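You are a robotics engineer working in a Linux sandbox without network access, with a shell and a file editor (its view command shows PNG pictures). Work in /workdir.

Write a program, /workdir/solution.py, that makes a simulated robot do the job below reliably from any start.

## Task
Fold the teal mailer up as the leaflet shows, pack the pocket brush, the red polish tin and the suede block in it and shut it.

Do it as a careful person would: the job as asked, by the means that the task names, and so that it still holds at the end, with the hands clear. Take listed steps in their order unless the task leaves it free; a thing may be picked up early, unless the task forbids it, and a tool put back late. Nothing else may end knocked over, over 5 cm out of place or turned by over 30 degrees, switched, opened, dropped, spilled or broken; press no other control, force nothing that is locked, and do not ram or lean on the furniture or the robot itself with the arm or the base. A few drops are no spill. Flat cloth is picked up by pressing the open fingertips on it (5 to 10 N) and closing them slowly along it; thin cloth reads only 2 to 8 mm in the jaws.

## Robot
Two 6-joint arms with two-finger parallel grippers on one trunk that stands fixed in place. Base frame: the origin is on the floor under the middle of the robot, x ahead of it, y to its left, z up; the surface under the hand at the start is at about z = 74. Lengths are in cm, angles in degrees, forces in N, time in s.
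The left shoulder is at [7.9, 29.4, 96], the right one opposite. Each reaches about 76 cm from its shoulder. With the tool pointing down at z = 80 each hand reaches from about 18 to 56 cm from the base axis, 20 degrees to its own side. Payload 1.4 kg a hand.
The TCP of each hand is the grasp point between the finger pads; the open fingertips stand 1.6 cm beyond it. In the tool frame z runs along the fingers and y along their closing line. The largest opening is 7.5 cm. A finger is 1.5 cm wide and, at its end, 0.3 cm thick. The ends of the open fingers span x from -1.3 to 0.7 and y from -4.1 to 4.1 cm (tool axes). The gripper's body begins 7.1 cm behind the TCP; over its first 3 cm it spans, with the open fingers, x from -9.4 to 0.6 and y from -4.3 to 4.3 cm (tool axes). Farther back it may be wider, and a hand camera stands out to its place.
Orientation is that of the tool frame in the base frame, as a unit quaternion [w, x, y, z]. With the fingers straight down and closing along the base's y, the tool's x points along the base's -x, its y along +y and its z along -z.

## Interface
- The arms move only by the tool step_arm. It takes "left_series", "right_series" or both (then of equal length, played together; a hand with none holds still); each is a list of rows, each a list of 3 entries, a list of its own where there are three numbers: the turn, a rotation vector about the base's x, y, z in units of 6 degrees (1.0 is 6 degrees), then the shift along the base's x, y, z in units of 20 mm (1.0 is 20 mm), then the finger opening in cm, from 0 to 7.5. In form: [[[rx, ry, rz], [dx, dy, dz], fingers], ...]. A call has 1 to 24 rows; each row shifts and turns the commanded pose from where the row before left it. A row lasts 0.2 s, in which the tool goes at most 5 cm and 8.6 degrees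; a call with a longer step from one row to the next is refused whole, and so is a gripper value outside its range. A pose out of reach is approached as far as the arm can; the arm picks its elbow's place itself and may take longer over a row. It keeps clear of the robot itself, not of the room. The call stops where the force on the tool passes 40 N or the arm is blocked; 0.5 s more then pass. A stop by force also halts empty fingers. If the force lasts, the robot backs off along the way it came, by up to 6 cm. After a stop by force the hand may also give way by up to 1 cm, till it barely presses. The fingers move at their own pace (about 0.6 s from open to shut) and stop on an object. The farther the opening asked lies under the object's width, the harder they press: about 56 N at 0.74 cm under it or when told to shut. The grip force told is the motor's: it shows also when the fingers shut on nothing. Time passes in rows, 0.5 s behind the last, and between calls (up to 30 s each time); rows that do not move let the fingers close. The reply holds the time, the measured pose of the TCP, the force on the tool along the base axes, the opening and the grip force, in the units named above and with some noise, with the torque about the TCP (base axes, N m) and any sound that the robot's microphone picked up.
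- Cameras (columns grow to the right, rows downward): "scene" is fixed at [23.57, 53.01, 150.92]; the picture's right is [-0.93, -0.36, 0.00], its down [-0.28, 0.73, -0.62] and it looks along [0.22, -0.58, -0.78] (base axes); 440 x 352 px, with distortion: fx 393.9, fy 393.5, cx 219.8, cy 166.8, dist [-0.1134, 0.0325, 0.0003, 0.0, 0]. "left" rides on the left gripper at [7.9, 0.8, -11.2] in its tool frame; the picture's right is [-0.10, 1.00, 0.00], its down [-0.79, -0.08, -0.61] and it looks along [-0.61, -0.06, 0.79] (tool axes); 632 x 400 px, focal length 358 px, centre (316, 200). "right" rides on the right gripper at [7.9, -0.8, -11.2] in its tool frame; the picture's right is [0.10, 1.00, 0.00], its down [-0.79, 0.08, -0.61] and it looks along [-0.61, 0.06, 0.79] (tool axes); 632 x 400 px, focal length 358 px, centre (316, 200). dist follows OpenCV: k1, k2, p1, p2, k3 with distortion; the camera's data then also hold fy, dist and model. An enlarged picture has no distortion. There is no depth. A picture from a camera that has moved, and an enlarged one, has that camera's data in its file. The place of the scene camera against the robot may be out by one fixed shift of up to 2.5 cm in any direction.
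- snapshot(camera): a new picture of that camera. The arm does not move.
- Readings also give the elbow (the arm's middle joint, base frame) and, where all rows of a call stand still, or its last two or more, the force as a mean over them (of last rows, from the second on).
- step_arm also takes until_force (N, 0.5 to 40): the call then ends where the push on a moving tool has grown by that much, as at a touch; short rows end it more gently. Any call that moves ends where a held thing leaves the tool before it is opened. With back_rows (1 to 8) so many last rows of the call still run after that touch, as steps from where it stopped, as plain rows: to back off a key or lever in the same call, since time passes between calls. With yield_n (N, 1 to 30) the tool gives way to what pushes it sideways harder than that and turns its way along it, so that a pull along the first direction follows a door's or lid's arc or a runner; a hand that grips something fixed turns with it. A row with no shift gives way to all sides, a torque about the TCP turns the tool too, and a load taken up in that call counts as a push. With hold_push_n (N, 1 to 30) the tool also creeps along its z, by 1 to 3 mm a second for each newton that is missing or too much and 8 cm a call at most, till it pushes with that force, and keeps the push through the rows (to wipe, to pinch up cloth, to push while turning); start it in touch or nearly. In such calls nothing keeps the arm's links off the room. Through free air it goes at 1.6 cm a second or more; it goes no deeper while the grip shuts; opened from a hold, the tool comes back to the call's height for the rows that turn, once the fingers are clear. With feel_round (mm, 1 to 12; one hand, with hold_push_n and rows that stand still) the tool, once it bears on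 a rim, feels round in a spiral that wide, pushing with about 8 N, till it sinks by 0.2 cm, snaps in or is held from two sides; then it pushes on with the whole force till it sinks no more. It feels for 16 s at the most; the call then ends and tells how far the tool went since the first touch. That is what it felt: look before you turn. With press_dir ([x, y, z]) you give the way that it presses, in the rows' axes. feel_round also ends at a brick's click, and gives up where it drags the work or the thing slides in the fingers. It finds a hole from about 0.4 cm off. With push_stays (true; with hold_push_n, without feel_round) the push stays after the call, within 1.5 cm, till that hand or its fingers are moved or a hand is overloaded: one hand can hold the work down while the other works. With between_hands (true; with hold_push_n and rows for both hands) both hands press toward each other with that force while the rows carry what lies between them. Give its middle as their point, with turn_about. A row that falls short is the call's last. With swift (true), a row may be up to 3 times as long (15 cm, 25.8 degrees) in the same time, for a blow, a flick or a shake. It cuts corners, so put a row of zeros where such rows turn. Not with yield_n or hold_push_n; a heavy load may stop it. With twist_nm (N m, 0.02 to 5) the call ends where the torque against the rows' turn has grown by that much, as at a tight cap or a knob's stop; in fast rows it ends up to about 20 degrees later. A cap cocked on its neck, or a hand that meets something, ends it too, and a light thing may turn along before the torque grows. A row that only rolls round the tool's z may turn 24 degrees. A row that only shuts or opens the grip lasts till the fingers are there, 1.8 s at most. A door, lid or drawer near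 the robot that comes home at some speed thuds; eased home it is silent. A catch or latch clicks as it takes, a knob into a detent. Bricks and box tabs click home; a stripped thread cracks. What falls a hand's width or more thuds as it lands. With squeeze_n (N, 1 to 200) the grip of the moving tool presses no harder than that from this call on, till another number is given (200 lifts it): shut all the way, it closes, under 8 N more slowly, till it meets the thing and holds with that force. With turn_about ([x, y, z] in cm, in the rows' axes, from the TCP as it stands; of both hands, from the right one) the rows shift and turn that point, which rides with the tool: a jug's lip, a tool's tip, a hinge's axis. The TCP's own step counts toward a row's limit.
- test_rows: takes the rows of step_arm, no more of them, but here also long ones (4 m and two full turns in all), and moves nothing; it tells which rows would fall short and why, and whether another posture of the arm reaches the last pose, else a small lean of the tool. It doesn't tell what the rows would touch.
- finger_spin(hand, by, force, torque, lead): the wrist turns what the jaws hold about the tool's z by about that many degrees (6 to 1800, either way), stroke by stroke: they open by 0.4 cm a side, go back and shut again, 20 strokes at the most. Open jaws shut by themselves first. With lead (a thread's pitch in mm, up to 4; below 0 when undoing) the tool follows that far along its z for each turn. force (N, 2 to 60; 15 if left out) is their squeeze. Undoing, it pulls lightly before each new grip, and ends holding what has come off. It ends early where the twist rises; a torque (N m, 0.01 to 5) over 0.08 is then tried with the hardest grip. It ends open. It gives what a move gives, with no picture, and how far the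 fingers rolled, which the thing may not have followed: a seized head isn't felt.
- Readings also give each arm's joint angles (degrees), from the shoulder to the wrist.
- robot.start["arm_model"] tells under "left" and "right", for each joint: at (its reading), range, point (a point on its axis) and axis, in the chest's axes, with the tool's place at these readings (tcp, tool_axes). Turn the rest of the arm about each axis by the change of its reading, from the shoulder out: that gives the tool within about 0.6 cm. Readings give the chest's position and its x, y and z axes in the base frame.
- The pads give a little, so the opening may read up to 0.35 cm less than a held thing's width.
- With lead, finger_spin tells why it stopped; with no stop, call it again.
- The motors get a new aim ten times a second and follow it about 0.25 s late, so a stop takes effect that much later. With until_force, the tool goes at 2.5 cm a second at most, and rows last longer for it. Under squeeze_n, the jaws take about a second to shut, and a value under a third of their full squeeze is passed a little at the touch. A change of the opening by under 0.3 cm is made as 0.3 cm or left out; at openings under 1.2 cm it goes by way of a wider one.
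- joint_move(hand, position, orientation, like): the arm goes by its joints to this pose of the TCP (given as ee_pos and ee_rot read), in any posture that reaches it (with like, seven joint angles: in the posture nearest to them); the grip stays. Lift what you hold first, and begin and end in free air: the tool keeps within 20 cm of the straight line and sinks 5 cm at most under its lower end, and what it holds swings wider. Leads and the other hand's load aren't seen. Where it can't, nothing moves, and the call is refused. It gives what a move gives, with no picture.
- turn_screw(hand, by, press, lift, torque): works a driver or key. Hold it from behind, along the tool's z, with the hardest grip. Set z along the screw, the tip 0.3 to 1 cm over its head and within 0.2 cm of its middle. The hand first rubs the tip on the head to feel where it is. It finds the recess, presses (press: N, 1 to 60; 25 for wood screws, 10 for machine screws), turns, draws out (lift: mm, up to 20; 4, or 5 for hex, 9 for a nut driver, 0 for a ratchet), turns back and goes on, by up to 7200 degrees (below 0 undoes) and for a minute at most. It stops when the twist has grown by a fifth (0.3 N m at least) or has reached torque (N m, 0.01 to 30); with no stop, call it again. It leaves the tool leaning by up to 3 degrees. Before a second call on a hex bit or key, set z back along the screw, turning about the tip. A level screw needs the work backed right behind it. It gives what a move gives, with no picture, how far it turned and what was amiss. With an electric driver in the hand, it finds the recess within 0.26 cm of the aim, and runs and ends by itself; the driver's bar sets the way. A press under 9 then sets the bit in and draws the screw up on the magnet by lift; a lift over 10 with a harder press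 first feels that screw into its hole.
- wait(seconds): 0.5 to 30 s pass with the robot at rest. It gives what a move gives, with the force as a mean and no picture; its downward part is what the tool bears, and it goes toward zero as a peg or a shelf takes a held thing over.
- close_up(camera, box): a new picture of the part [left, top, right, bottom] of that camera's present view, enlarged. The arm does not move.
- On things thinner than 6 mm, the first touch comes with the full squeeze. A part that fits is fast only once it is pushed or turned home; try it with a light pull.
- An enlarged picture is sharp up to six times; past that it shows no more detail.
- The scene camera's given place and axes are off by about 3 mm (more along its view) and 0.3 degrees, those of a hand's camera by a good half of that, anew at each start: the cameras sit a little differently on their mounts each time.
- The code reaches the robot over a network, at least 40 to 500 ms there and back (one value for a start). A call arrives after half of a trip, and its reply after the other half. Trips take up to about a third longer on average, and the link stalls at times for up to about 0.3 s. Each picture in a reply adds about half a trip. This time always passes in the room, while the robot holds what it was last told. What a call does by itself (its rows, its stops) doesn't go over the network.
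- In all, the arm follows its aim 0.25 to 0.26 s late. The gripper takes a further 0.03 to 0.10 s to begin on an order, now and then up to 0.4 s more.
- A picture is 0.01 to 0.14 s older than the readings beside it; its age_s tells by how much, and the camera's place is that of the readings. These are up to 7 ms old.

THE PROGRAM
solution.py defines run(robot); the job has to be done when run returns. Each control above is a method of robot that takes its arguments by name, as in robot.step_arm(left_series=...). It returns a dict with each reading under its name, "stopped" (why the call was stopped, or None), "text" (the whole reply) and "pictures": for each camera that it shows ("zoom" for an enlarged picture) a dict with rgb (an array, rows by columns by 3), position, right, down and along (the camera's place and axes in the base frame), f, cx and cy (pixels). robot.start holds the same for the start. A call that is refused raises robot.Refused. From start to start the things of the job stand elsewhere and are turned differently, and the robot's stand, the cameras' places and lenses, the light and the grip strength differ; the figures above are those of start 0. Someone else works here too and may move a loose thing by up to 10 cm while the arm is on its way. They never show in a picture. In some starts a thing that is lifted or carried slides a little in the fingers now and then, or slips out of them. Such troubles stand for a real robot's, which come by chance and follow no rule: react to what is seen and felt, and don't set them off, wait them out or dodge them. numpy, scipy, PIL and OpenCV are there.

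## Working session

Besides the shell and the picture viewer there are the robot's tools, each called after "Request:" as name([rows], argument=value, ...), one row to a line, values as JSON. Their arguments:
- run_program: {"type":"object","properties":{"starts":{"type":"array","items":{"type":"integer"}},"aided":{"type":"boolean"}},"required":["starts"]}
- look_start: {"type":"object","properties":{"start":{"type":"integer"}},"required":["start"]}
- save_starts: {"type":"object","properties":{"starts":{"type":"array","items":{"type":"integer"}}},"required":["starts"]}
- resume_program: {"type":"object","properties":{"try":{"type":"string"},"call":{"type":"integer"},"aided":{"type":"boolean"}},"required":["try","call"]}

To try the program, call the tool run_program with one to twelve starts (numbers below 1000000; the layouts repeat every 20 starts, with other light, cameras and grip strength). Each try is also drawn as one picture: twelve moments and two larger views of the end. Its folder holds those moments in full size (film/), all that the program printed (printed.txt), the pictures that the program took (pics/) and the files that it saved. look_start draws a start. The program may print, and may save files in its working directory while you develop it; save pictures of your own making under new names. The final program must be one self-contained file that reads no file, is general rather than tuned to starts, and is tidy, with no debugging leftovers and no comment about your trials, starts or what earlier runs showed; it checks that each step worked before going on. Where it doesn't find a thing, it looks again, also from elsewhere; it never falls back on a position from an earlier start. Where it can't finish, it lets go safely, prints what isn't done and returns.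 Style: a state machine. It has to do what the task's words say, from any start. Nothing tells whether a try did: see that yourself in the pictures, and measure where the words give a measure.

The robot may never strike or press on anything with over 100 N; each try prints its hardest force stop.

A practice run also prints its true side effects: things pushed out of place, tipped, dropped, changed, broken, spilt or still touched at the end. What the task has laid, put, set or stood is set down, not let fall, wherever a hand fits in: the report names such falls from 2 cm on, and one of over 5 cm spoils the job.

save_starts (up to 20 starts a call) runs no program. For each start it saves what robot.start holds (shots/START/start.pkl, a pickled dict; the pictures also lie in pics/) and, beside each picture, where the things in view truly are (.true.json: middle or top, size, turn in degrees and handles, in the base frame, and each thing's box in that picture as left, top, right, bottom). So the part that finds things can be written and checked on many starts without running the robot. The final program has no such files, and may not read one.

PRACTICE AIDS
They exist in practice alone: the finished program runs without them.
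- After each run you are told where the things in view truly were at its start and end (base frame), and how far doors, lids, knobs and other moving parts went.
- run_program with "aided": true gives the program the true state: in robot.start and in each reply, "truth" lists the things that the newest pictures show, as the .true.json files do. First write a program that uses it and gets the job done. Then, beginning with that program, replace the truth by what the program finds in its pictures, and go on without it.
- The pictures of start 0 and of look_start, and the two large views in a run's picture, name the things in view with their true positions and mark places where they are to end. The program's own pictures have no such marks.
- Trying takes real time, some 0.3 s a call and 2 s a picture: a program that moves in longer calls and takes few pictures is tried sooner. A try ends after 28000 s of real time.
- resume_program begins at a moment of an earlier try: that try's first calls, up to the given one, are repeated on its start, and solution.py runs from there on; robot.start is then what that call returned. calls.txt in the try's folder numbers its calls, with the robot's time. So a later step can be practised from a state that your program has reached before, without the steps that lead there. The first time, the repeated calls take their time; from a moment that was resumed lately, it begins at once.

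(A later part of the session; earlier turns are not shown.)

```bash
    if np.abs(square.points()[CARD_PANEL == 0] - bench.mailer.points()[CARD_PANEL == 0]).max() > 1:
        bench.go(hand, Stop(push=NO_PUSH))
        carry(bench, hand, square)
    bench.go(hand, Stop(push=-12 * Z), PAUSE)
    bench.look(bench.other(hand))


def free_hands(bench):
    for hand in list(bench.holds):
        bench.release(hand)
        bench.home(hand)


# ---------------------------------------------------------------- ears and side walls

SIDE_WALL = ('outer', 'top', 'inner')


def wall_grip(hand):
    return vec(-0.6, 7.84 * hand.side, 2.6), leaning(-28, 0, -X)


def hold_wall(bench, hand):
    """Holds the mailer down by the finished side wall on the hand's side."""
    place, R = wall_grip(hand)

    def slip_off(bench, hand):
        bench.go(hand, Stop(push=NO_PUSH), Stop(opening=2.5), PAUSE, PAUSE, Stop(place - 7 * R[:, 2]),
                 squeeze_n=FULL_SQUEEZE)

    if bench.holds_by(hand, 'wall'):
        return
    free_hands(bench)
    bench.fly(hand, place - 6 * R[:, 2], R, 3)
    bench.take_hold(hand, 'wall', slip_off)
    bench.go(hand, Stop(place), Stop(opening=0), PAUSE, PAUSE, PAUSE, squeeze_n=20)
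    bench.go(hand, Stop(push=-11 * Z), PAUSE)
    bench.look(bench.other(hand))


def hold_for(bench, side):
    """Has the other hand hold the mailer for work on this side."""
    (hold_wall if part(-side, 'outer') in bench.locked else hold_front)(bench, bench.hands[-side])


def push_ear(bench, hand, wall, R, angles, moment):
    side, inward = hand.side, X if wall == 'front' else -X
    arc = Arc(vec(0, 7.84 * side, 1.6) - 4.85 * inward, side * Y, inward, 3.3, R, 0.4)
    bench.fly(hand, arc.place(angles[0]) + 5 * side * Y + 3 * Z, value_at(angles[0], R), 0)
    bench.go(hand, Stop(arc.place(angles[0])))
    bench.sweep(hand, arc, angles, moment, gain=0.3, most=4)
    rest = angles[-1] / 2
    bench.go(hand, *arc.stops(angles[-1], rest - 15, step=20), Stop(arc.place(rest - 15) + 3 * side * Y + 2 * Z))
    bench.expect({part(side, f'{wall} ear'): rest})


def fold_ear(bench, side, wall):
    """Folds an ear far over, so that it springs back to nearly square."""
    def blade(angle):
        out = level(side * np.interp(angle, [0, 90, 168], [100, 85, 80]))
        return slanted(out, 45, out)

    hold_for(bench, side)
    hand, now = bench.hands[side], bench.mailer[part(side, f'{wall} ear')]
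    if wall == 'front':
        push_ear(bench, hand, wall, blade, (min(now - 30, 20), 45, 90, 157), ramp([-10, 10, 40], [0, 4, 3.5]))
        return
    if now < 40:
        push_ear(bench, hand, wall, leaning(0, 55 * side, -X), (min(now, 0) - 38, 0, 50, 105),
                 ramp([-50, -20, 40], [0, 4, 3.5]))
    push_ear(bench, hand, wall, turn(-30 * Y) @ leaning(0, 47 * side, -X) @ turn(90 * side * Z), (20, 90, 157),
             ramp([45, 75], [0, 3.5]))


def roll_wall(bench, side):
    """Stands the outer wall up and rolls the inner wall over the ears and down inside."""
    def at(b, z, a=0.0):
        return vec(a, b * side, z)

    hold_for(bench, side)
    hand, holder = bench.hands[side], bench.hands[-side]
    by_front = bench.holds_by(holder, 'front')
    blade = slanted(side * Y, 55, -X)
    arc = Arc(at(8.08, 0.1), side * Y, Z, 7.1, blade, 0.0)
    if bench.mailer[part(side, 'outer')] < 20:
        grip, R = front_grip(holder, 90) if by_front else wall_grip(holder)
        lift, roll = (1.0, 3) if by_front else (0.6, 4)
        bench.fly(hand, at(21, 2, -1.5) - 5 * blade[:, 2], blade, 0)
        bench.go(hand, Stop(at(20.5, 1.5, -1.5)), Stop(at(20.2, 0.3, -1.5)), pace=1.5)
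        bench.go(holder, Stop(push=NO_PUSH), Stop(grip + lift * Z, turn(roll * side * X) @ R), PAUSE, pace=0.3)
        bench.go(hand, Stop(at(17.9, 0.3, -1.5)), Stop(at(17.6, 1.7, -1)), pace=1)
        bench.go(holder, Stop(grip, R), Stop(push=-12 * Z), pace=0.3)
        if by_front:
            tilt_front(bench, holder, 90, 78)
        bench.go(hand, Stop(at(16.8, 2.6), push=at(-1.5, 1.5)), Stop(at(15.6, 2.3), push=at(-2.5, 1)),
                 Stop(at(14.9, 2.2), push=at(-2.5, 1.5)), pace=0.7)
        angles = (17, 40, 70, 90)
    else:
        arc = arc._replace(radius=4.5)
        bench.fly(hand, arc.place(12) + 6 * side * Y + Z, blade, 0)
        bench.go(hand, Stop(arc.place(12)))
        if by_front:
            tilt_front(bench, holder, 90, 78)
        angles = (12, 50, 90)
    bench.expect({part(side, 'outer'): 90})
    bench.sweep(hand, arc, angles, ramp([20, 40, 70], [14, 10, 10]), most=12)
    if by_front:
        tilt_front(bench, holder, 78, 91)

    jaws = leaning(-28, 0, -X)
    inner_finger = np.sign(jaws[:, 1] @ at(-1, 0))

    def tip(b, z, gap, push=NO_PUSH, R=jaws):
        return Stop(at(b, z, -0.3) - inner_finger * gap / 2 * R[:, 1], R, gap, push)

    bench.go(hand, tip(9.5, 7.6, 0, R=leaning(-15, 35 * side, -X)), tip(10.8, 8.5, 0), tip(10.8, 8.5, OPEN), PAUSE,
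             pace=1)
    hand.finger = inner_finger * OPEN / 2
    bench.go(hand, tip(8, 8.8, OPEN, at(-2, 0)), tip(5.8, 8.2, OPEN, at(-2, -1)), PAUSE, tip(4.3, 6.2, OPEN, at(-1, -2)),
             PAUSE, tip(4.5, 4, OPEN, at(0, -2.3)), PAUSE, tip(5.1, 2.4, OPEN, at(1, -2)), PAUSE, pace=1)
    hand.finger = 0.0
    bench.expect({part(side, name): 90 for name in (*SIDE_WALL, 'front ear', 'back ear')})
    bench.go(hand, Stop(at(8.2, 2, -0.3), opening=5, push=-Z), PAUSE, Stop(at(7.2, 1.6, -0.3), None, 2.6, NO_PUSH),
             PAUSE, PAUSE, squeeze_n=10)
    lock_wall(bench, hand, jaws)


def lock_wall(bench, hand, jaws):
    """Squeezes the rolled wall while dragging it down, then presses on its top, so that its tab clicks home."""
    def at(b, z):
        return vec(-0.3, b * hand.side, z)

    bench.go(hand, Stop(at(7.6, 2.2), opening=1.2), PAUSE, Stop(at(7.85, 2.2), opening=0), PAUSE, PAUSE, PAUSE,
             squeeze_n=8)
    bench.go(hand, Stop(at(7.85, 1.8), push=-6 * Z), Stop(at(7.85, 1.5), push=-8 * Z), pace=0.3)
    for squeeze in (14, 22, 35):
        bench.go(hand, PAUSE, PAUSE, PAUSE, squeeze_n=squeeze)
    bench.go(hand, Stop(push=NO_PUSH), Stop(opening=2.5), PAUSE, PAUSE, Stop(at(7.85, 2.2) - 7 * jaws[:, 2]),
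             squeeze_n=FULL_SQUEEZE)
    top = at(7.84, 5.3 + lowest_corner(jaws))
    bench.go(hand, Stop(top + 2 * Z, opening=0), PAUSE, PAUSE, Stop(top + 0.4 * Z))
    bench.go(hand, Stop(top, push=-14 * Z), PAUSE, Stop(push=NO_PUSH), Stop(top + 4 * Z), pace=0.8)
E
```

```text
(no output)
```

```bash
cd /workdir; ls -la dev dev/src; wc -l dev/src/*; cat dev/src/a_base.py
```

```text
dev:
total 292
drwxr-xr-x 4 agent agent   4096 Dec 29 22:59 .
drwxr-xr-x 8 agent agent   4096 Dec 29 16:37 ..
-rwxr-xr-x 1 agent agent    428 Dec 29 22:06 b.sh
-rw-r--r-- 1 agent agent   1844 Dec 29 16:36 blank.py
-rw-r--r-- 1 agent agent   3513 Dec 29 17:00 cal1.py
-rw-r--r-- 1 agent agent   2369 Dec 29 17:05 cal2.py
-rw-r--r-- 1 agent agent   2382 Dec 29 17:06 cal3.py
-rw-r--r-- 1 agent agent   2389 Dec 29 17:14 cal4.py
-rw-r--r-- 1 agent agent 143605 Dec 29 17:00 calfit.pkl
-rw-r--r-- 1 agent agent   1740 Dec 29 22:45 collect.py
-rwxr-xr-x 1 agent agent    227 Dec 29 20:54 d.sh
-rw-r--r-- 1 agent agent    256 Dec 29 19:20 dry.py
-rw-r--r-- 1 agent agent   1388 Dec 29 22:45 fake.py
-rw-r--r-- 1 agent agent    315 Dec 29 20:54 k.py
-rw-r--r-- 1 agent agent   2309 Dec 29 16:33 kin.py
-rw-r--r-- 1 agent agent    769 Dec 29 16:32 kin0.py
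-rw-r--r-- 1 agent agent   1469 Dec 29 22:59 lib.py
-rw-r--r-- 1 agent agent   3415 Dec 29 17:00 model.py
-rw-r--r-- 1 agent agent    607 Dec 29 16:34 mont.py
-rw-r--r-- 1 agent agent   1020 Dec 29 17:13 mount.py
-rw-r--r-- 1 agent agent    294 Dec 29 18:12 off.py
drwxr-xr-x 3 agent agent   4096 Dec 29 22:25 old
-rw-r--r-- 1 agent agent    975 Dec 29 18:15 overlay.py
-rw-r--r-- 1 agent agent    583 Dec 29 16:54 reach.py
-rw-r--r-- 1 agent agent   1054 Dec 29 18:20 search.py
-rw-r--r-- 1 agent agent   1379 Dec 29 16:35 shape.py
-rw-r--r-- 1 agent agent   9198 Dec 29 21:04 sk2.py
-rw-r--r-- 1 agent agent   7433 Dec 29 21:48 sk3.py
-rw-r--r-- 1 agent agent   6128 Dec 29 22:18 sk4.py
-rw-r--r-- 1 agent agent   3918 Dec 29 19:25 skills.py
drwxr-xr-x 2 agent agent   4096 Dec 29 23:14 src
-rw-r--r-- 1 agent agent   1428 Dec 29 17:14 tips.py
-rw-r--r-- 1 agent agent    737 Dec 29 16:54 top.py
-rwxr-xr-x 1 agent agent    240 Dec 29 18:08 v.sh

dev/src:
total 100
drwxr-xr-x 2 agent agent  4096 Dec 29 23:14 .
drwxr-xr-x 4 agent agent  4096 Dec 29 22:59 ..
-rw-r--r-- 1 agent agent 12178 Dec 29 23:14 a_base.py
-rw-r--r-- 1 agent agent  6275 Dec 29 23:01 b_mailer.py
-rw-r--r-- 1 agent agent  2275 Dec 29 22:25 c_room.py
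-rw-r--r-- 1 agent agent 14277 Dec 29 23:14 d_sight.py
-rw-r--r-- 1 agent agent 11369 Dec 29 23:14 e_find.py
-rw-r--r-- 1 agent agent 11563 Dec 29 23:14 f_bench.py
-rw-r--r-- 1 agent agent  8483 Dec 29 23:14 g_prepare.py
-rw-r--r-- 1 agent agent 15098 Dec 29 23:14 h_fold.py
  297 dev/src/a_base.py
  136 dev/src/b_mailer.py
   49 dev/src/c_room.py
  255 dev/src/d_sight.py
  215 dev/src/e_find.py
  239 dev/src/f_bench.py
  168 dev/src/g_prepare.py
  332 dev/src/h_fold.py
 1691 total
"""Folds the teal mailer, packs brush, tin and block in it and shuts it.

Lengths are in cm and angles in degrees. A pose is (place, rotation matrix); a hand's place is the
point between its fingertips. The mailer's frame stands in the middle of its floor, with x toward
the lid and z up.
"""
import itertools
from collections import namedtuple

import cv2
import numpy as np
from scipy.ndimage import distance_transform_edt, map_coordinates
from scipy.optimize import least_squares, minimize
from scipy.spatial.distance import cdist
from scipy.spatial.transform import Rotation

TABLE = 74.0
LEFT, RIGHT = 1, -1
SIDE_NAME = {LEFT: 'left', RIGHT: 'right'}
X, Y, Z = np.eye(3)


class Setback(Exception):
    """A step did not work."""


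class Halted(Setback):
    """The robot stopped short of what it was told."""


# ---------------------------------------------------------------- geometry

def sin(angle):
    return np.sin(np.radians(angle))


def cos(angle):
    return np.cos(np.radians(angle))


def bearing(vector):
    return np.degrees(np.arctan2(vector[1], vector[0]))


def wrapped(angle):
    return (angle + 180) % 360 - 180


def vec(*coordinates):
    return np.array(coordinates, float)


def level(angle):
    """The level direction with this bearing."""
    return vec(cos(angle), sin(angle), 0)


def unit(vector):
    return np.asarray(vector, float) / np.linalg.norm(vector)


def turn(vector):
    """Rotation matrix of a rotation vector."""
    return cv2.Rodrigues(np.radians(np.asarray(vector, float)))[0]


def turn_between(start, end):
    """Rotation vector that takes one orientation to another."""
    return Rotation.from_matrix(end @ start.T).as_rotvec(degrees=True)


def pointing(fingers, camera):
    """Orientation of a hand whose fingers point one way and whose camera stands out the other."""
    z = unit(fingers)
    x = unit(camera - z * (z @ camera))
    return np.column_stack([x, np.cross(z, x), z])


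def slanted(toward, angle, camera):
    """Orientation of a hand that points down with its wrist leaning one way by the angle."""
    return pointing(-toward * sin(angle) - Z * cos(angle), camera)


def leaning(along_x, along_y, camera):
    """Orientation of a hand that points down with its wrist leaning toward x and y by these angles."""
    return pointing(-np.array([sin(along_x) / cos(along_x), sin(along_y) / cos(along_y), 1]), camera)


# ---------------------------------------------------------------- arms

FINGERTIP = np.array([0, 0, 1.6])
WRIST_TO_TCP = np.array([4.4, 0, 16.64])
FLANGE = np.array([[0, 0, 1], [0, 1, 0], [-1, 0, 0]], float)
JOINT_LOW = np.array([-148, -88, 2, -88, 2, -118.0])
JOINT_HIGH = np.array([173, 118, 175, 88, 178, 118.0])
JOINT_PLAY = np.array([0.27, 0.85, 0.47, 0.35, 0.42, 0.41])
JOINT_STIFFNESS = np.radians([80, 80, 80, 12, 11, 10]) * 100  # N cm a degree
OPEN = 7.5
NO_PUSH = np.zeros(3)
FULL_SQUEEZE = 200

# A stop on a hand's way; what is left out stays as it was. The push is the force to exert there.
Stop = namedtuple('Stop', 'place R opening push', defaults=[None] * 4)
PAUSE = Stop()


def shoulder(side):
    return np.array([6.0, 30.0 * side, 96.0])


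def arm_chain(side, q):
    """Elbow, forearm's end, wrist, TCP and tool orientation at these joint angles."""
    R = turn(-side * q[0] * Z)
    place = shoulder(side) + R @ [2, 0, 0]
    R = R @ turn(q[1] * Y)
    elbow = place + R @ [0, 0, 26.4]
    R = R @ turn((q[2] - 90) * Y)
    forearm = elbow + R @ [24.5, 0, 6]
    R = R @ turn(q[3] * Y)
    wrist = forearm + R @ [7.4, 0, 0]
    R = R @ turn(side * (q[4] - 90) * Z) @ turn(-side * q[5] * X) @ FLANGE
    return elbow, forearm, wrist, wrist + R @ WRIST_TO_TCP, R


def arm_joints(side, tcp, R):
    """Joint angles that give this pose of the TCP, or None where it is out of reach."""
    wrist = tcp - R @ WRIST_TO_TCP - shoulder(side)
    swing = bearing(wrist)
    M = turn(-swing * Z) @ R @ FLANGE.T
    yaw = np.degrees(np.arcsin(np.clip(M[1, 0], -1, 1)))
    pitch = (bearing([M[0, 0], -M[2, 0]]) + 90) % 360 - 90
    roll = bearing(((turn(pitch * Y) @ turn(yaw * Z)).T @ M)[1:, 1])
    out, up = np.hypot(*wrist[:2]) - 2 - 7.4 * cos(pitch), wrist[2] + 7.4 * sin(pitch)
    upper, lower = 26.4, np.hypot(24.5, 6)
    stretch = (out ** 2 + up ** 2 - upper ** 2 - lower ** 2) / (2 * upper * lower)
    if abs(stretch) > 1:
        return None
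    bend = np.degrees(np.arccos(stretch))
    lift = bearing([up, out]) - bearing([upper + lower * cos(bend), lower * sin(bend)])
    elbow = bend + bearing([24.5, 6])
    return np.array([-side * swing, lift, elbow, pitch - lift - elbow + 90, 90 + side * yaw, -side * roll])


class Hand:
    """One arm: what it reads, what it was told, and by how much its readings are off."""

    def __init__(self, side, reply):
        self.side, self.name = side, SIDE_NAME[side]
        self.errors = np.zeros(15)  # joint zeros, shoulder's shift and turn, camera's turn
        self.finger = 0.0  # where on the closing line pushes act
        self.read(reply)
        self.rest()
        self.opening = min(self.gap, OPEN)

    def read(self, reply):
        rotation = Rotation.from_quat(np.roll(reply[f'{self.name}_ee_rot'], -1)).as_matrix()
        self.reading = np.array(reply[f'{self.name}_ee_pos'], float), rotation
        self.q = arm_joints(self.side, *self.reading)
        if self.q is None:
            self.q = np.delete(reply[f'{self.name}_joint angles'], 2)
        self.gap = float(reply[f'{self.name}_finger_gap'])
        self.force = np.array(reply[f'{self.name}_contact_force'], float)

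    def rest(self):
        """Takes the arm's present place as its aim."""
        self.aim, self.told, self.play, self.push = self.q.copy(), self.reading, np.zeros(6), NO_PUSH

    def pose_at(self, q, errors=None):
        errors = self.errors if errors is None else errors
        *_, tcp, R = arm_chain(self.side, q + errors[:6])
        lean, root = turn(errors[9:12]), shoulder(self.side)
        return root + errors[6:9] + lean @ (tcp + R @ FINGERTIP - root), lean @ R

    def joints_for(self, place, R, margin=1.0):
        """Readings at which the fingertips truly have this pose, or None."""
        back, root = turn(-self.errors[9:12]), shoulder(self.side)
        q = arm_joints(self.side, root + back @ (place - R @ FINGERTIP - root - self.errors[6:9]), back @ R)
        if q is None:
            return None
        q -= self.errors[:6]
        return q if np.all(q > JOINT_LOW + margin) and np.all(q < JOINT_HIGH - margin) else None

    def joints_near(self, place, R, q):
        """Like joints_for, but at a joint's end the hand may lean a little otherwise; q lies close by."""
        def miss(angles):
            reached, reached_R = self.pose_at(angles)
            return np.append(100 * (reached - place), turn_between(R, reached_R))

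        exact = self.joints_for(place, R)
        if exact is not None:
            return exact
        low, high = np.maximum(JOINT_LOW + 1, [-180, -180, 18, -180, -180, -180]), JOINT_HIGH - 1
        near = least_squares(miss, np.clip(q, low, high), bounds=(low, high), xtol=1e-4)
        if np.linalg.norm(near.fun) > 12:
            raise Setback(f'the {self.name} hand does not reach {np.round(place)}')
        return near.x

    @property
    def pose(self):
        return self.pose_at(self.q)

    @property
    def goal(self):
        return self.pose_at(self.aim)

    def levers(self, q, finger=0.0):
        """How far a fingertip moves for a radian of each joint; finger is its place on the closing line."""
        def tip(angles):
            place, R = self.pose_at(angles)
            return place + finger * R[:, 1]
        return np.array([tip(q + 0.01 * step) - tip(q) for step in np.eye(6)]) / np.radians(0.01)

    @property
    def felt(self):
        """The force that the fingertip exerts, from how far the joints lag behind what they were told."""
        told = arm_joints(self.side, *self.told)
        lag = (self.aim if told is None else told) - self.q
        levers = self.levers(self.q, self.finger) / (JOINT_STIFFNESS * JOINT_PLAY)[:, None]
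        return np.linalg.lstsq(levers, lag / JOINT_PLAY, rcond=None)[0]

    def order(self, q, push):
        """The pose to ask for so that the arm gets to q, led by as much as its joints stick and give."""
        give = self.levers(q, self.finger) @ push / JOINT_STIFFNESS if push.any() else 0
        return arm_chain(self.side, np.clip(q + self.play + give, JOINT_LOW + 0.5, JOINT_HIGH - 0.5))[3:]

    def row(self, q, opening, push):
        """The row of step_arm for these joint angles; what is too long for one row is left for the next."""
        self.play = np.clip(self.play + 8 * (q - self.aim), -JOINT_PLAY, JOINT_PLAY)
        tcp, R = self.order(q, push)
        shift, twist = tcp - self.told[0], turn_between(self.told[1], R)
        share = 1 / max(1, np.linalg.norm(shift) / 4.9, np.linalg.norm(twist) / 8.4)
        self.told = self.told[0] + shift * share, turn(twist * share) @ self.told[1]
        self.aim, self.opening, self.push = q, opening, push
        return [list(twist * share / 6), list(shift * share / 2), float(opening)]

    def line(self, stops, pace, swivel=6.0):
        """(joints, opening, push) for each row of a straight way through the stops."""
        q, (place, R), opening, push, way = self.aim, self.goal, self.opening, self.push, []
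        for stop in stops:
            end, end_R, opening, end_push = (old if new is None else new
                                             for old, new in zip((place, R, opening, push), stop))
            twist = turn_between(R, end_R)
            count = max(np.linalg.norm(end - place) / pace, np.linalg.norm(twist) / swivel)
            count = max(1, int(np.ceil(max(count, np.linalg.norm(end_push - push) / 3) - 0.05)))
            for share in np.arange(1, count + 1) / count:
                q = self.joints_near(place + (end - place) * share, turn(twist * share) @ R, q)
                way.append((q, opening, push + (end_push - push) * share))
            place, R, push = end, end_R, end_push
        return way

    def swing(self, ends, opening):
        """Like line, but straight in the joints from one set of angles to the next: for free air."""
        way = []
        for start, end in zip([self.aim] + ends, ends):
            poses = [self.pose_at(q) for q in np.linspace(start, end, 9)]
            count = 8 * max(max(np.linalg.norm(b[0] - a[0]) / 3.2, np.linalg.norm(turn_between(a[1], b[1])) / 6.4)
                            for a, b in zip(poses, poses[1:]))
            way += [(q, opening, NO_PUSH) for q in np.linspace(start, end, 2 + int(count))[1:]]
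        return way

    def compliance(self, direction):
        """By how much the fingertip gives way to a newton along the direction."""
        levers = self.levers(self.q, self.finger) @ direction
        return levers @ np.radians(levers / JOINT_STIFFNESS)


class Body:
    """Both arms."""

    def __init__(self, robot):
        self.robot = robot
        self.hands = {side: Hand(side, robot.start) for side in (LEFT, RIGHT)}
        self.clicks = 0

    def play(self, ways, **options):
        """Plays the ways of one or both hands together."""
        length = max(map(len, ways.values()))
        for first in range(0, length, 24):
            series = {f'{hand.name}_series': [hand.row(*way[min(i, len(way) - 1)])
                                              for i in range(first, min(first + 24, length))]
                      for hand, way in ways.items()}
            try:
                reply = self.robot.step_arm(**series, **options)
            except self.robot.Refused as refusal:
                self.halt(ways, refusal)
            self.clicks += 'click' in str(reply.get('heard'))
            for hand in self.hands.values():
                hand.read(reply)
            stopped = reply['stopped'] or next((reply[key] for key in reply if 'out of reach' in key), None)
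            if stopped:
                self.halt(ways, stopped)

    @staticmethod
    def halt(hands, reason):
        for hand in hands:
            hand.rest()
        raise Halted(str(reason))
```

```bash
cd /workdir; cat dev/src/b_mailer.py dev/src/c_room.py
```

```text
# ---------------------------------------------------------------- the mailer's shape

CARD = 0.16


def mirrored(points):
    return points + [(x, -y) for x, y in points[::-1]]


def part(side, name):
    return f'{SIDE_NAME[side]} {name}'


def build_panels():
    """name -> (parent, point on the crease, direction from the crease outward, outline) on the flat blank."""
    notch = [(-10.01 + 1.05 * cos(angle), 1.05 * sin(angle)) for angle in (15, 45, 70, 90)]
    corner = [(22.0 + 2.1 * sin(angle), 4.72 + 2.1 * cos(angle)) for angle in (0, 22, 45, 68, 90)]
    ear = [(5.1, 7.84), (5.1, 11.85), (5.5, 12.22), (8.3, 12.22), (9.75, 9.75), (9.85, 7.84)]
    wing = [(10.25, 7.25), (10.3, 7.8), (10.55, 8.5), (11.37, 9.6), (12.68, 10.69), (14.15, 11.62),
            (17.45, 11.62), (18.95, 7.25)]
    panels = {
        'floor': (None, None, None, mirrored([(-4.85, 8.08), (4.85, 8.08)])),
        'front': ('floor', -4.85 * X, -X, mirrored(notch + [(-10.01, 7.84), (-4.85, 7.84)])),
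        'back': ('floor', 4.85 * X, X, mirrored([(4.85, 7.84), (10.04, 7.84)])),
        'lid': ('back', 10.04 * X, X, mirrored([(10.04, 7.25), (19.43, 7.25)])),
        'tuck': ('lid', 19.43 * X, X, mirrored([(19.43, 6.82)] + corner)),
    }
    for side in (LEFT, RIGHT):
        for name, parent, y, outline in (
                ('outer', 'floor', 8.08, [(-4.9, 8.08), (-4.9, 13.28), (4.9, 13.28), (4.9, 8.08)]),
                ('top', part(side, 'outer'), 13.28, [(-4.62, 13.28), (-4.6, 13.77), (4.6, 13.77), (4.62, 13.28)]),
                ('inner', part(side, 'top'), 13.77, [(-4.6, 13.77), (-4.32, 18.76), (4.32, 18.76), (4.6, 13.77)]),
                ('front ear', 'front', 7.84, [(-x, y) for x, y in ear]),
                ('back ear', 'back', 7.84, ear),
                ('wing', 'lid', 7.25, wing)):
            panels[part(side, name)] = parent, side * y * Y, side * Y, [(x, side * y) for x, y in outline]
    return panels


PANELS = build_panels()
CREASES = list(PANELS)[1:]


def panel_frames(folds):
    """name -> (R, shift) that carry a point of the flat blank to its folded place in the mailer's frame."""
    frames = {'floor': (np.eye(3), CARD / 2 * Z)}
    for name in CREASES:
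        parent, crease, outward, _ = PANELS[name]
        R, shift = frames[parent]
        own = turn(np.array([outward[1], -outward[0], 0]) * folds.get(name, 0.0))
        frames[name] = R @ own, shift + R @ (crease - own @ crease)
    return frames


def outline_samples(spacing):
    """Panel index, place and outward direction of points along every panel's outline."""
    samples = []
    for index, (*_, outline) in enumerate(PANELS.values()):
        corners = np.array([(x, y, 0) for x, y in outline])
        following = np.roll(corners, -1, axis=0)
        normal = unit(np.cross(corners, following).sum(axis=0))
        for start, end in zip(corners, following):
            count = round(np.linalg.norm(end - start) / spacing)
            samples += [(index, start + (end - start) * (i + 0.5) / count, unit(np.cross(end - start, normal)))
                        for i in range(count)]
    return [np.array(column) for column in zip(*samples)]


def face_samples(spacing):
    """Panel index and place of points all over the panels."""
    samples = [(index, (x, y, 0)) for index, (*_, outline) in enumerate(PANELS.values())
               for x in np.arange(-10, 25, spacing) for y in np.arange(-20, 20, spacing)
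               if cv2.pointPolygonTest(np.float32(outline), (x, y), False) > 0]
    return [np.concatenate(pair) for pair in zip(zip(*samples), outline_samples(spacing))]


def blank_map():
    """Index of the panel at each millimetre of the flat blank, which lies in the map's middle."""
    panels = np.full((600, 600), -1, np.int16)
    for index, (*_, outline) in enumerate(PANELS.values()):
        cv2.fillPoly(panels, [np.int32(np.round(np.array(outline)[:, ::-1] * 10 + 300))], index)
    return panels


CARD_PANEL, CARD_PLACE = face_samples(1.25)
EDGE_SPACING = 0.5
EDGE_PANEL, EDGE_PLACE, EDGE_OUT = outline_samples(EDGE_SPACING)
CORNER_PANEL = np.array([index for index, (*_, outline) in enumerate(PANELS.values()) for _ in outline])
CORNER_PLACE = np.array([(x, y, 0) for *_, outline in PANELS.values() for x, y in outline])
BLANK_MAP = blank_map()


class Mailer:
    """Where the mailer lies (x, y, heading) and how far each of its creases is folded."""

    def __init__(self, values):
        self.values = values
        self.place = np.array([self['x'], self['y'], TABLE + self['z']])
        self.axes = turn([self['roll'], self['pitch'], 0]) @ turn(self['heading'] * Z)
        turns, shifts = (np.array(column) for column in zip(*panel_frames(values).values()))
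        self.turns, self.shifts = self.axes @ turns, self.place + shifts @ self.axes.T

    def __getitem__(self, name):
        return self.values.get(name, 0.0)

    def but(self, changes):
        return Mailer({**self.values, **changes})

    def moved(self, steps):
        return self.but({name: self[name] + step for name, step in steps.items()})

    def at(self, place):
        """A place in the mailer's frame, in the base frame."""
        return self.place + self.axes @ place

    def points(self, panel=CARD_PANEL, place=CARD_PLACE):
        """Where points of the flat blank now are."""
        return np.einsum('nij,nj->ni', self.turns[panel], place) + self.shifts[panel]

    def raised_points(self):
        points = self.points()
        return points[points[:, 2] > TABLE + 0.6]

    def first_hit(self, eye, points):
        """How far behind each point the ray from the eye through it first meets card."""
        origin = np.einsum('jki,jk->ji', self.turns, eye - self.shifts)[:, None]
        rays = (points - eye) @ self.turns
        share = -origin[..., 2] / (rays[..., 2] + 1e-9)
        cells = np.clip((origin + share[..., None] * rays) * 10 + 300.5, 0, 599).astype(int)
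        hit = (BLANK_MAP[cells[..., 0], cells[..., 1]] == np.arange(len(PANELS))[:, None]) & (share > 0)
        return (np.where(hit, share, np.inf).min(axis=0) - 1) * np.linalg.norm(points - eye, axis=1)

    def outlines(self):
        corners = self.points(CORNER_PANEL, CORNER_PLACE)
        return [corners[CORNER_PANEL == index] for index in range(len(PANELS))]

# ---------------------------------------------------------------- room between things

STAND_FRONT, STAND_TOP = 17.0, 88.0
# Balls (x, y, z, radius) in the tool frame that fill the gripper with its camera, and one finger.
GRIPPER_BALLS = np.array([(x, y, -8.5, 2.2) for x in (-7.5, -4.4, -1.3) for y in (-2.5, 0, 2.5)] + [
    (-4.4, 0, -12, 3.1), (-4.4, 0, -15.5, 3.3), (9.0, 0, -12.2, 2.4), (5, 0, -12.6, 1.6), (1, 0, -13, 1.6)])
FINGER_BALLS = np.array([(0, 0.2, 1.0, 0.5), (-0.3, 0.3, -0.2, 0.7), (-1.8, 0.3, -0.6, 0.6), (-0.5, 0.5, -1.8, 0.9),
                         (-3.0, 0.5, -2.0, 0.8), (-0.6, 0.7, -3.5, 1.1), (-4.3, 0.7, -3.5, 1.0),
                         (-0.8, 1.0, -5.3, 1.4), (-4.0, 1.0, -5.3, 1.4), (-7.3, 1.0, -5.9, 1.2)])


def hand_balls(place, R, opening):
    fingers = FINGER_BALLS + [0, opening / 2, 0, 0]
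    balls = np.vstack([GRIPPER_BALLS, fingers, fingers * [1, -1, 1, 1]])
    return np.column_stack([place + (balls[:, :3] - FINGERTIP) @ R.T, balls[:, 3]])


def arm_balls(hand, q, opening):
    q_true = q + hand.errors[:6]
    elbow, forearm, wrist, *_ = arm_chain(hand.side, q_true)
    R = turn(-hand.side * q_true[0] * Z) @ turn((q_true[1] + q_true[2] - 90) * Y)
    motor = R @ turn(q_true[3] * Y) @ Z
    links = [(*(wrist + out * motor), 3.7) for out in (0, 3.5, 6.5)]
    links += [(*((wrist + forearm) / 2 + 2 * motor), 4.0), (*elbow, 5.0)]
    links += [(*(forearm - back * R @ X), 4.0) for back in (0, 5, 10, 15, 20)]
    return np.vstack([hand_balls(*hand.pose_at(q), opening), links])


def room_between(balls, others):
    """Least distance between two sets of balls; the others may be bare points."""
    if not len(others):
        return np.inf
    distances = cdist(balls[:, :3], others[:, :3]) - balls[:, 3:]
    return (distances - others[:, 3] if others.shape[1] > 3 else distances).min()


def room_to_stand(balls):
    beyond = np.maximum(balls[:, [0, 2]] - [STAND_FRONT, STAND_TOP], 0)
    return (np.linalg.norm(beyond, axis=1) - balls[:, 3]).min()


def room_to_table(balls):
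    return (balls[:, 2] - balls[:, 3]).min() - TABLE


def joint_room(q):
    """How far, in degrees, the arm is from a joint's end or from being stretched out."""
    return min((q - JOINT_LOW).min(), (JOINT_HIGH - q).min(), q[2] - 24)
```

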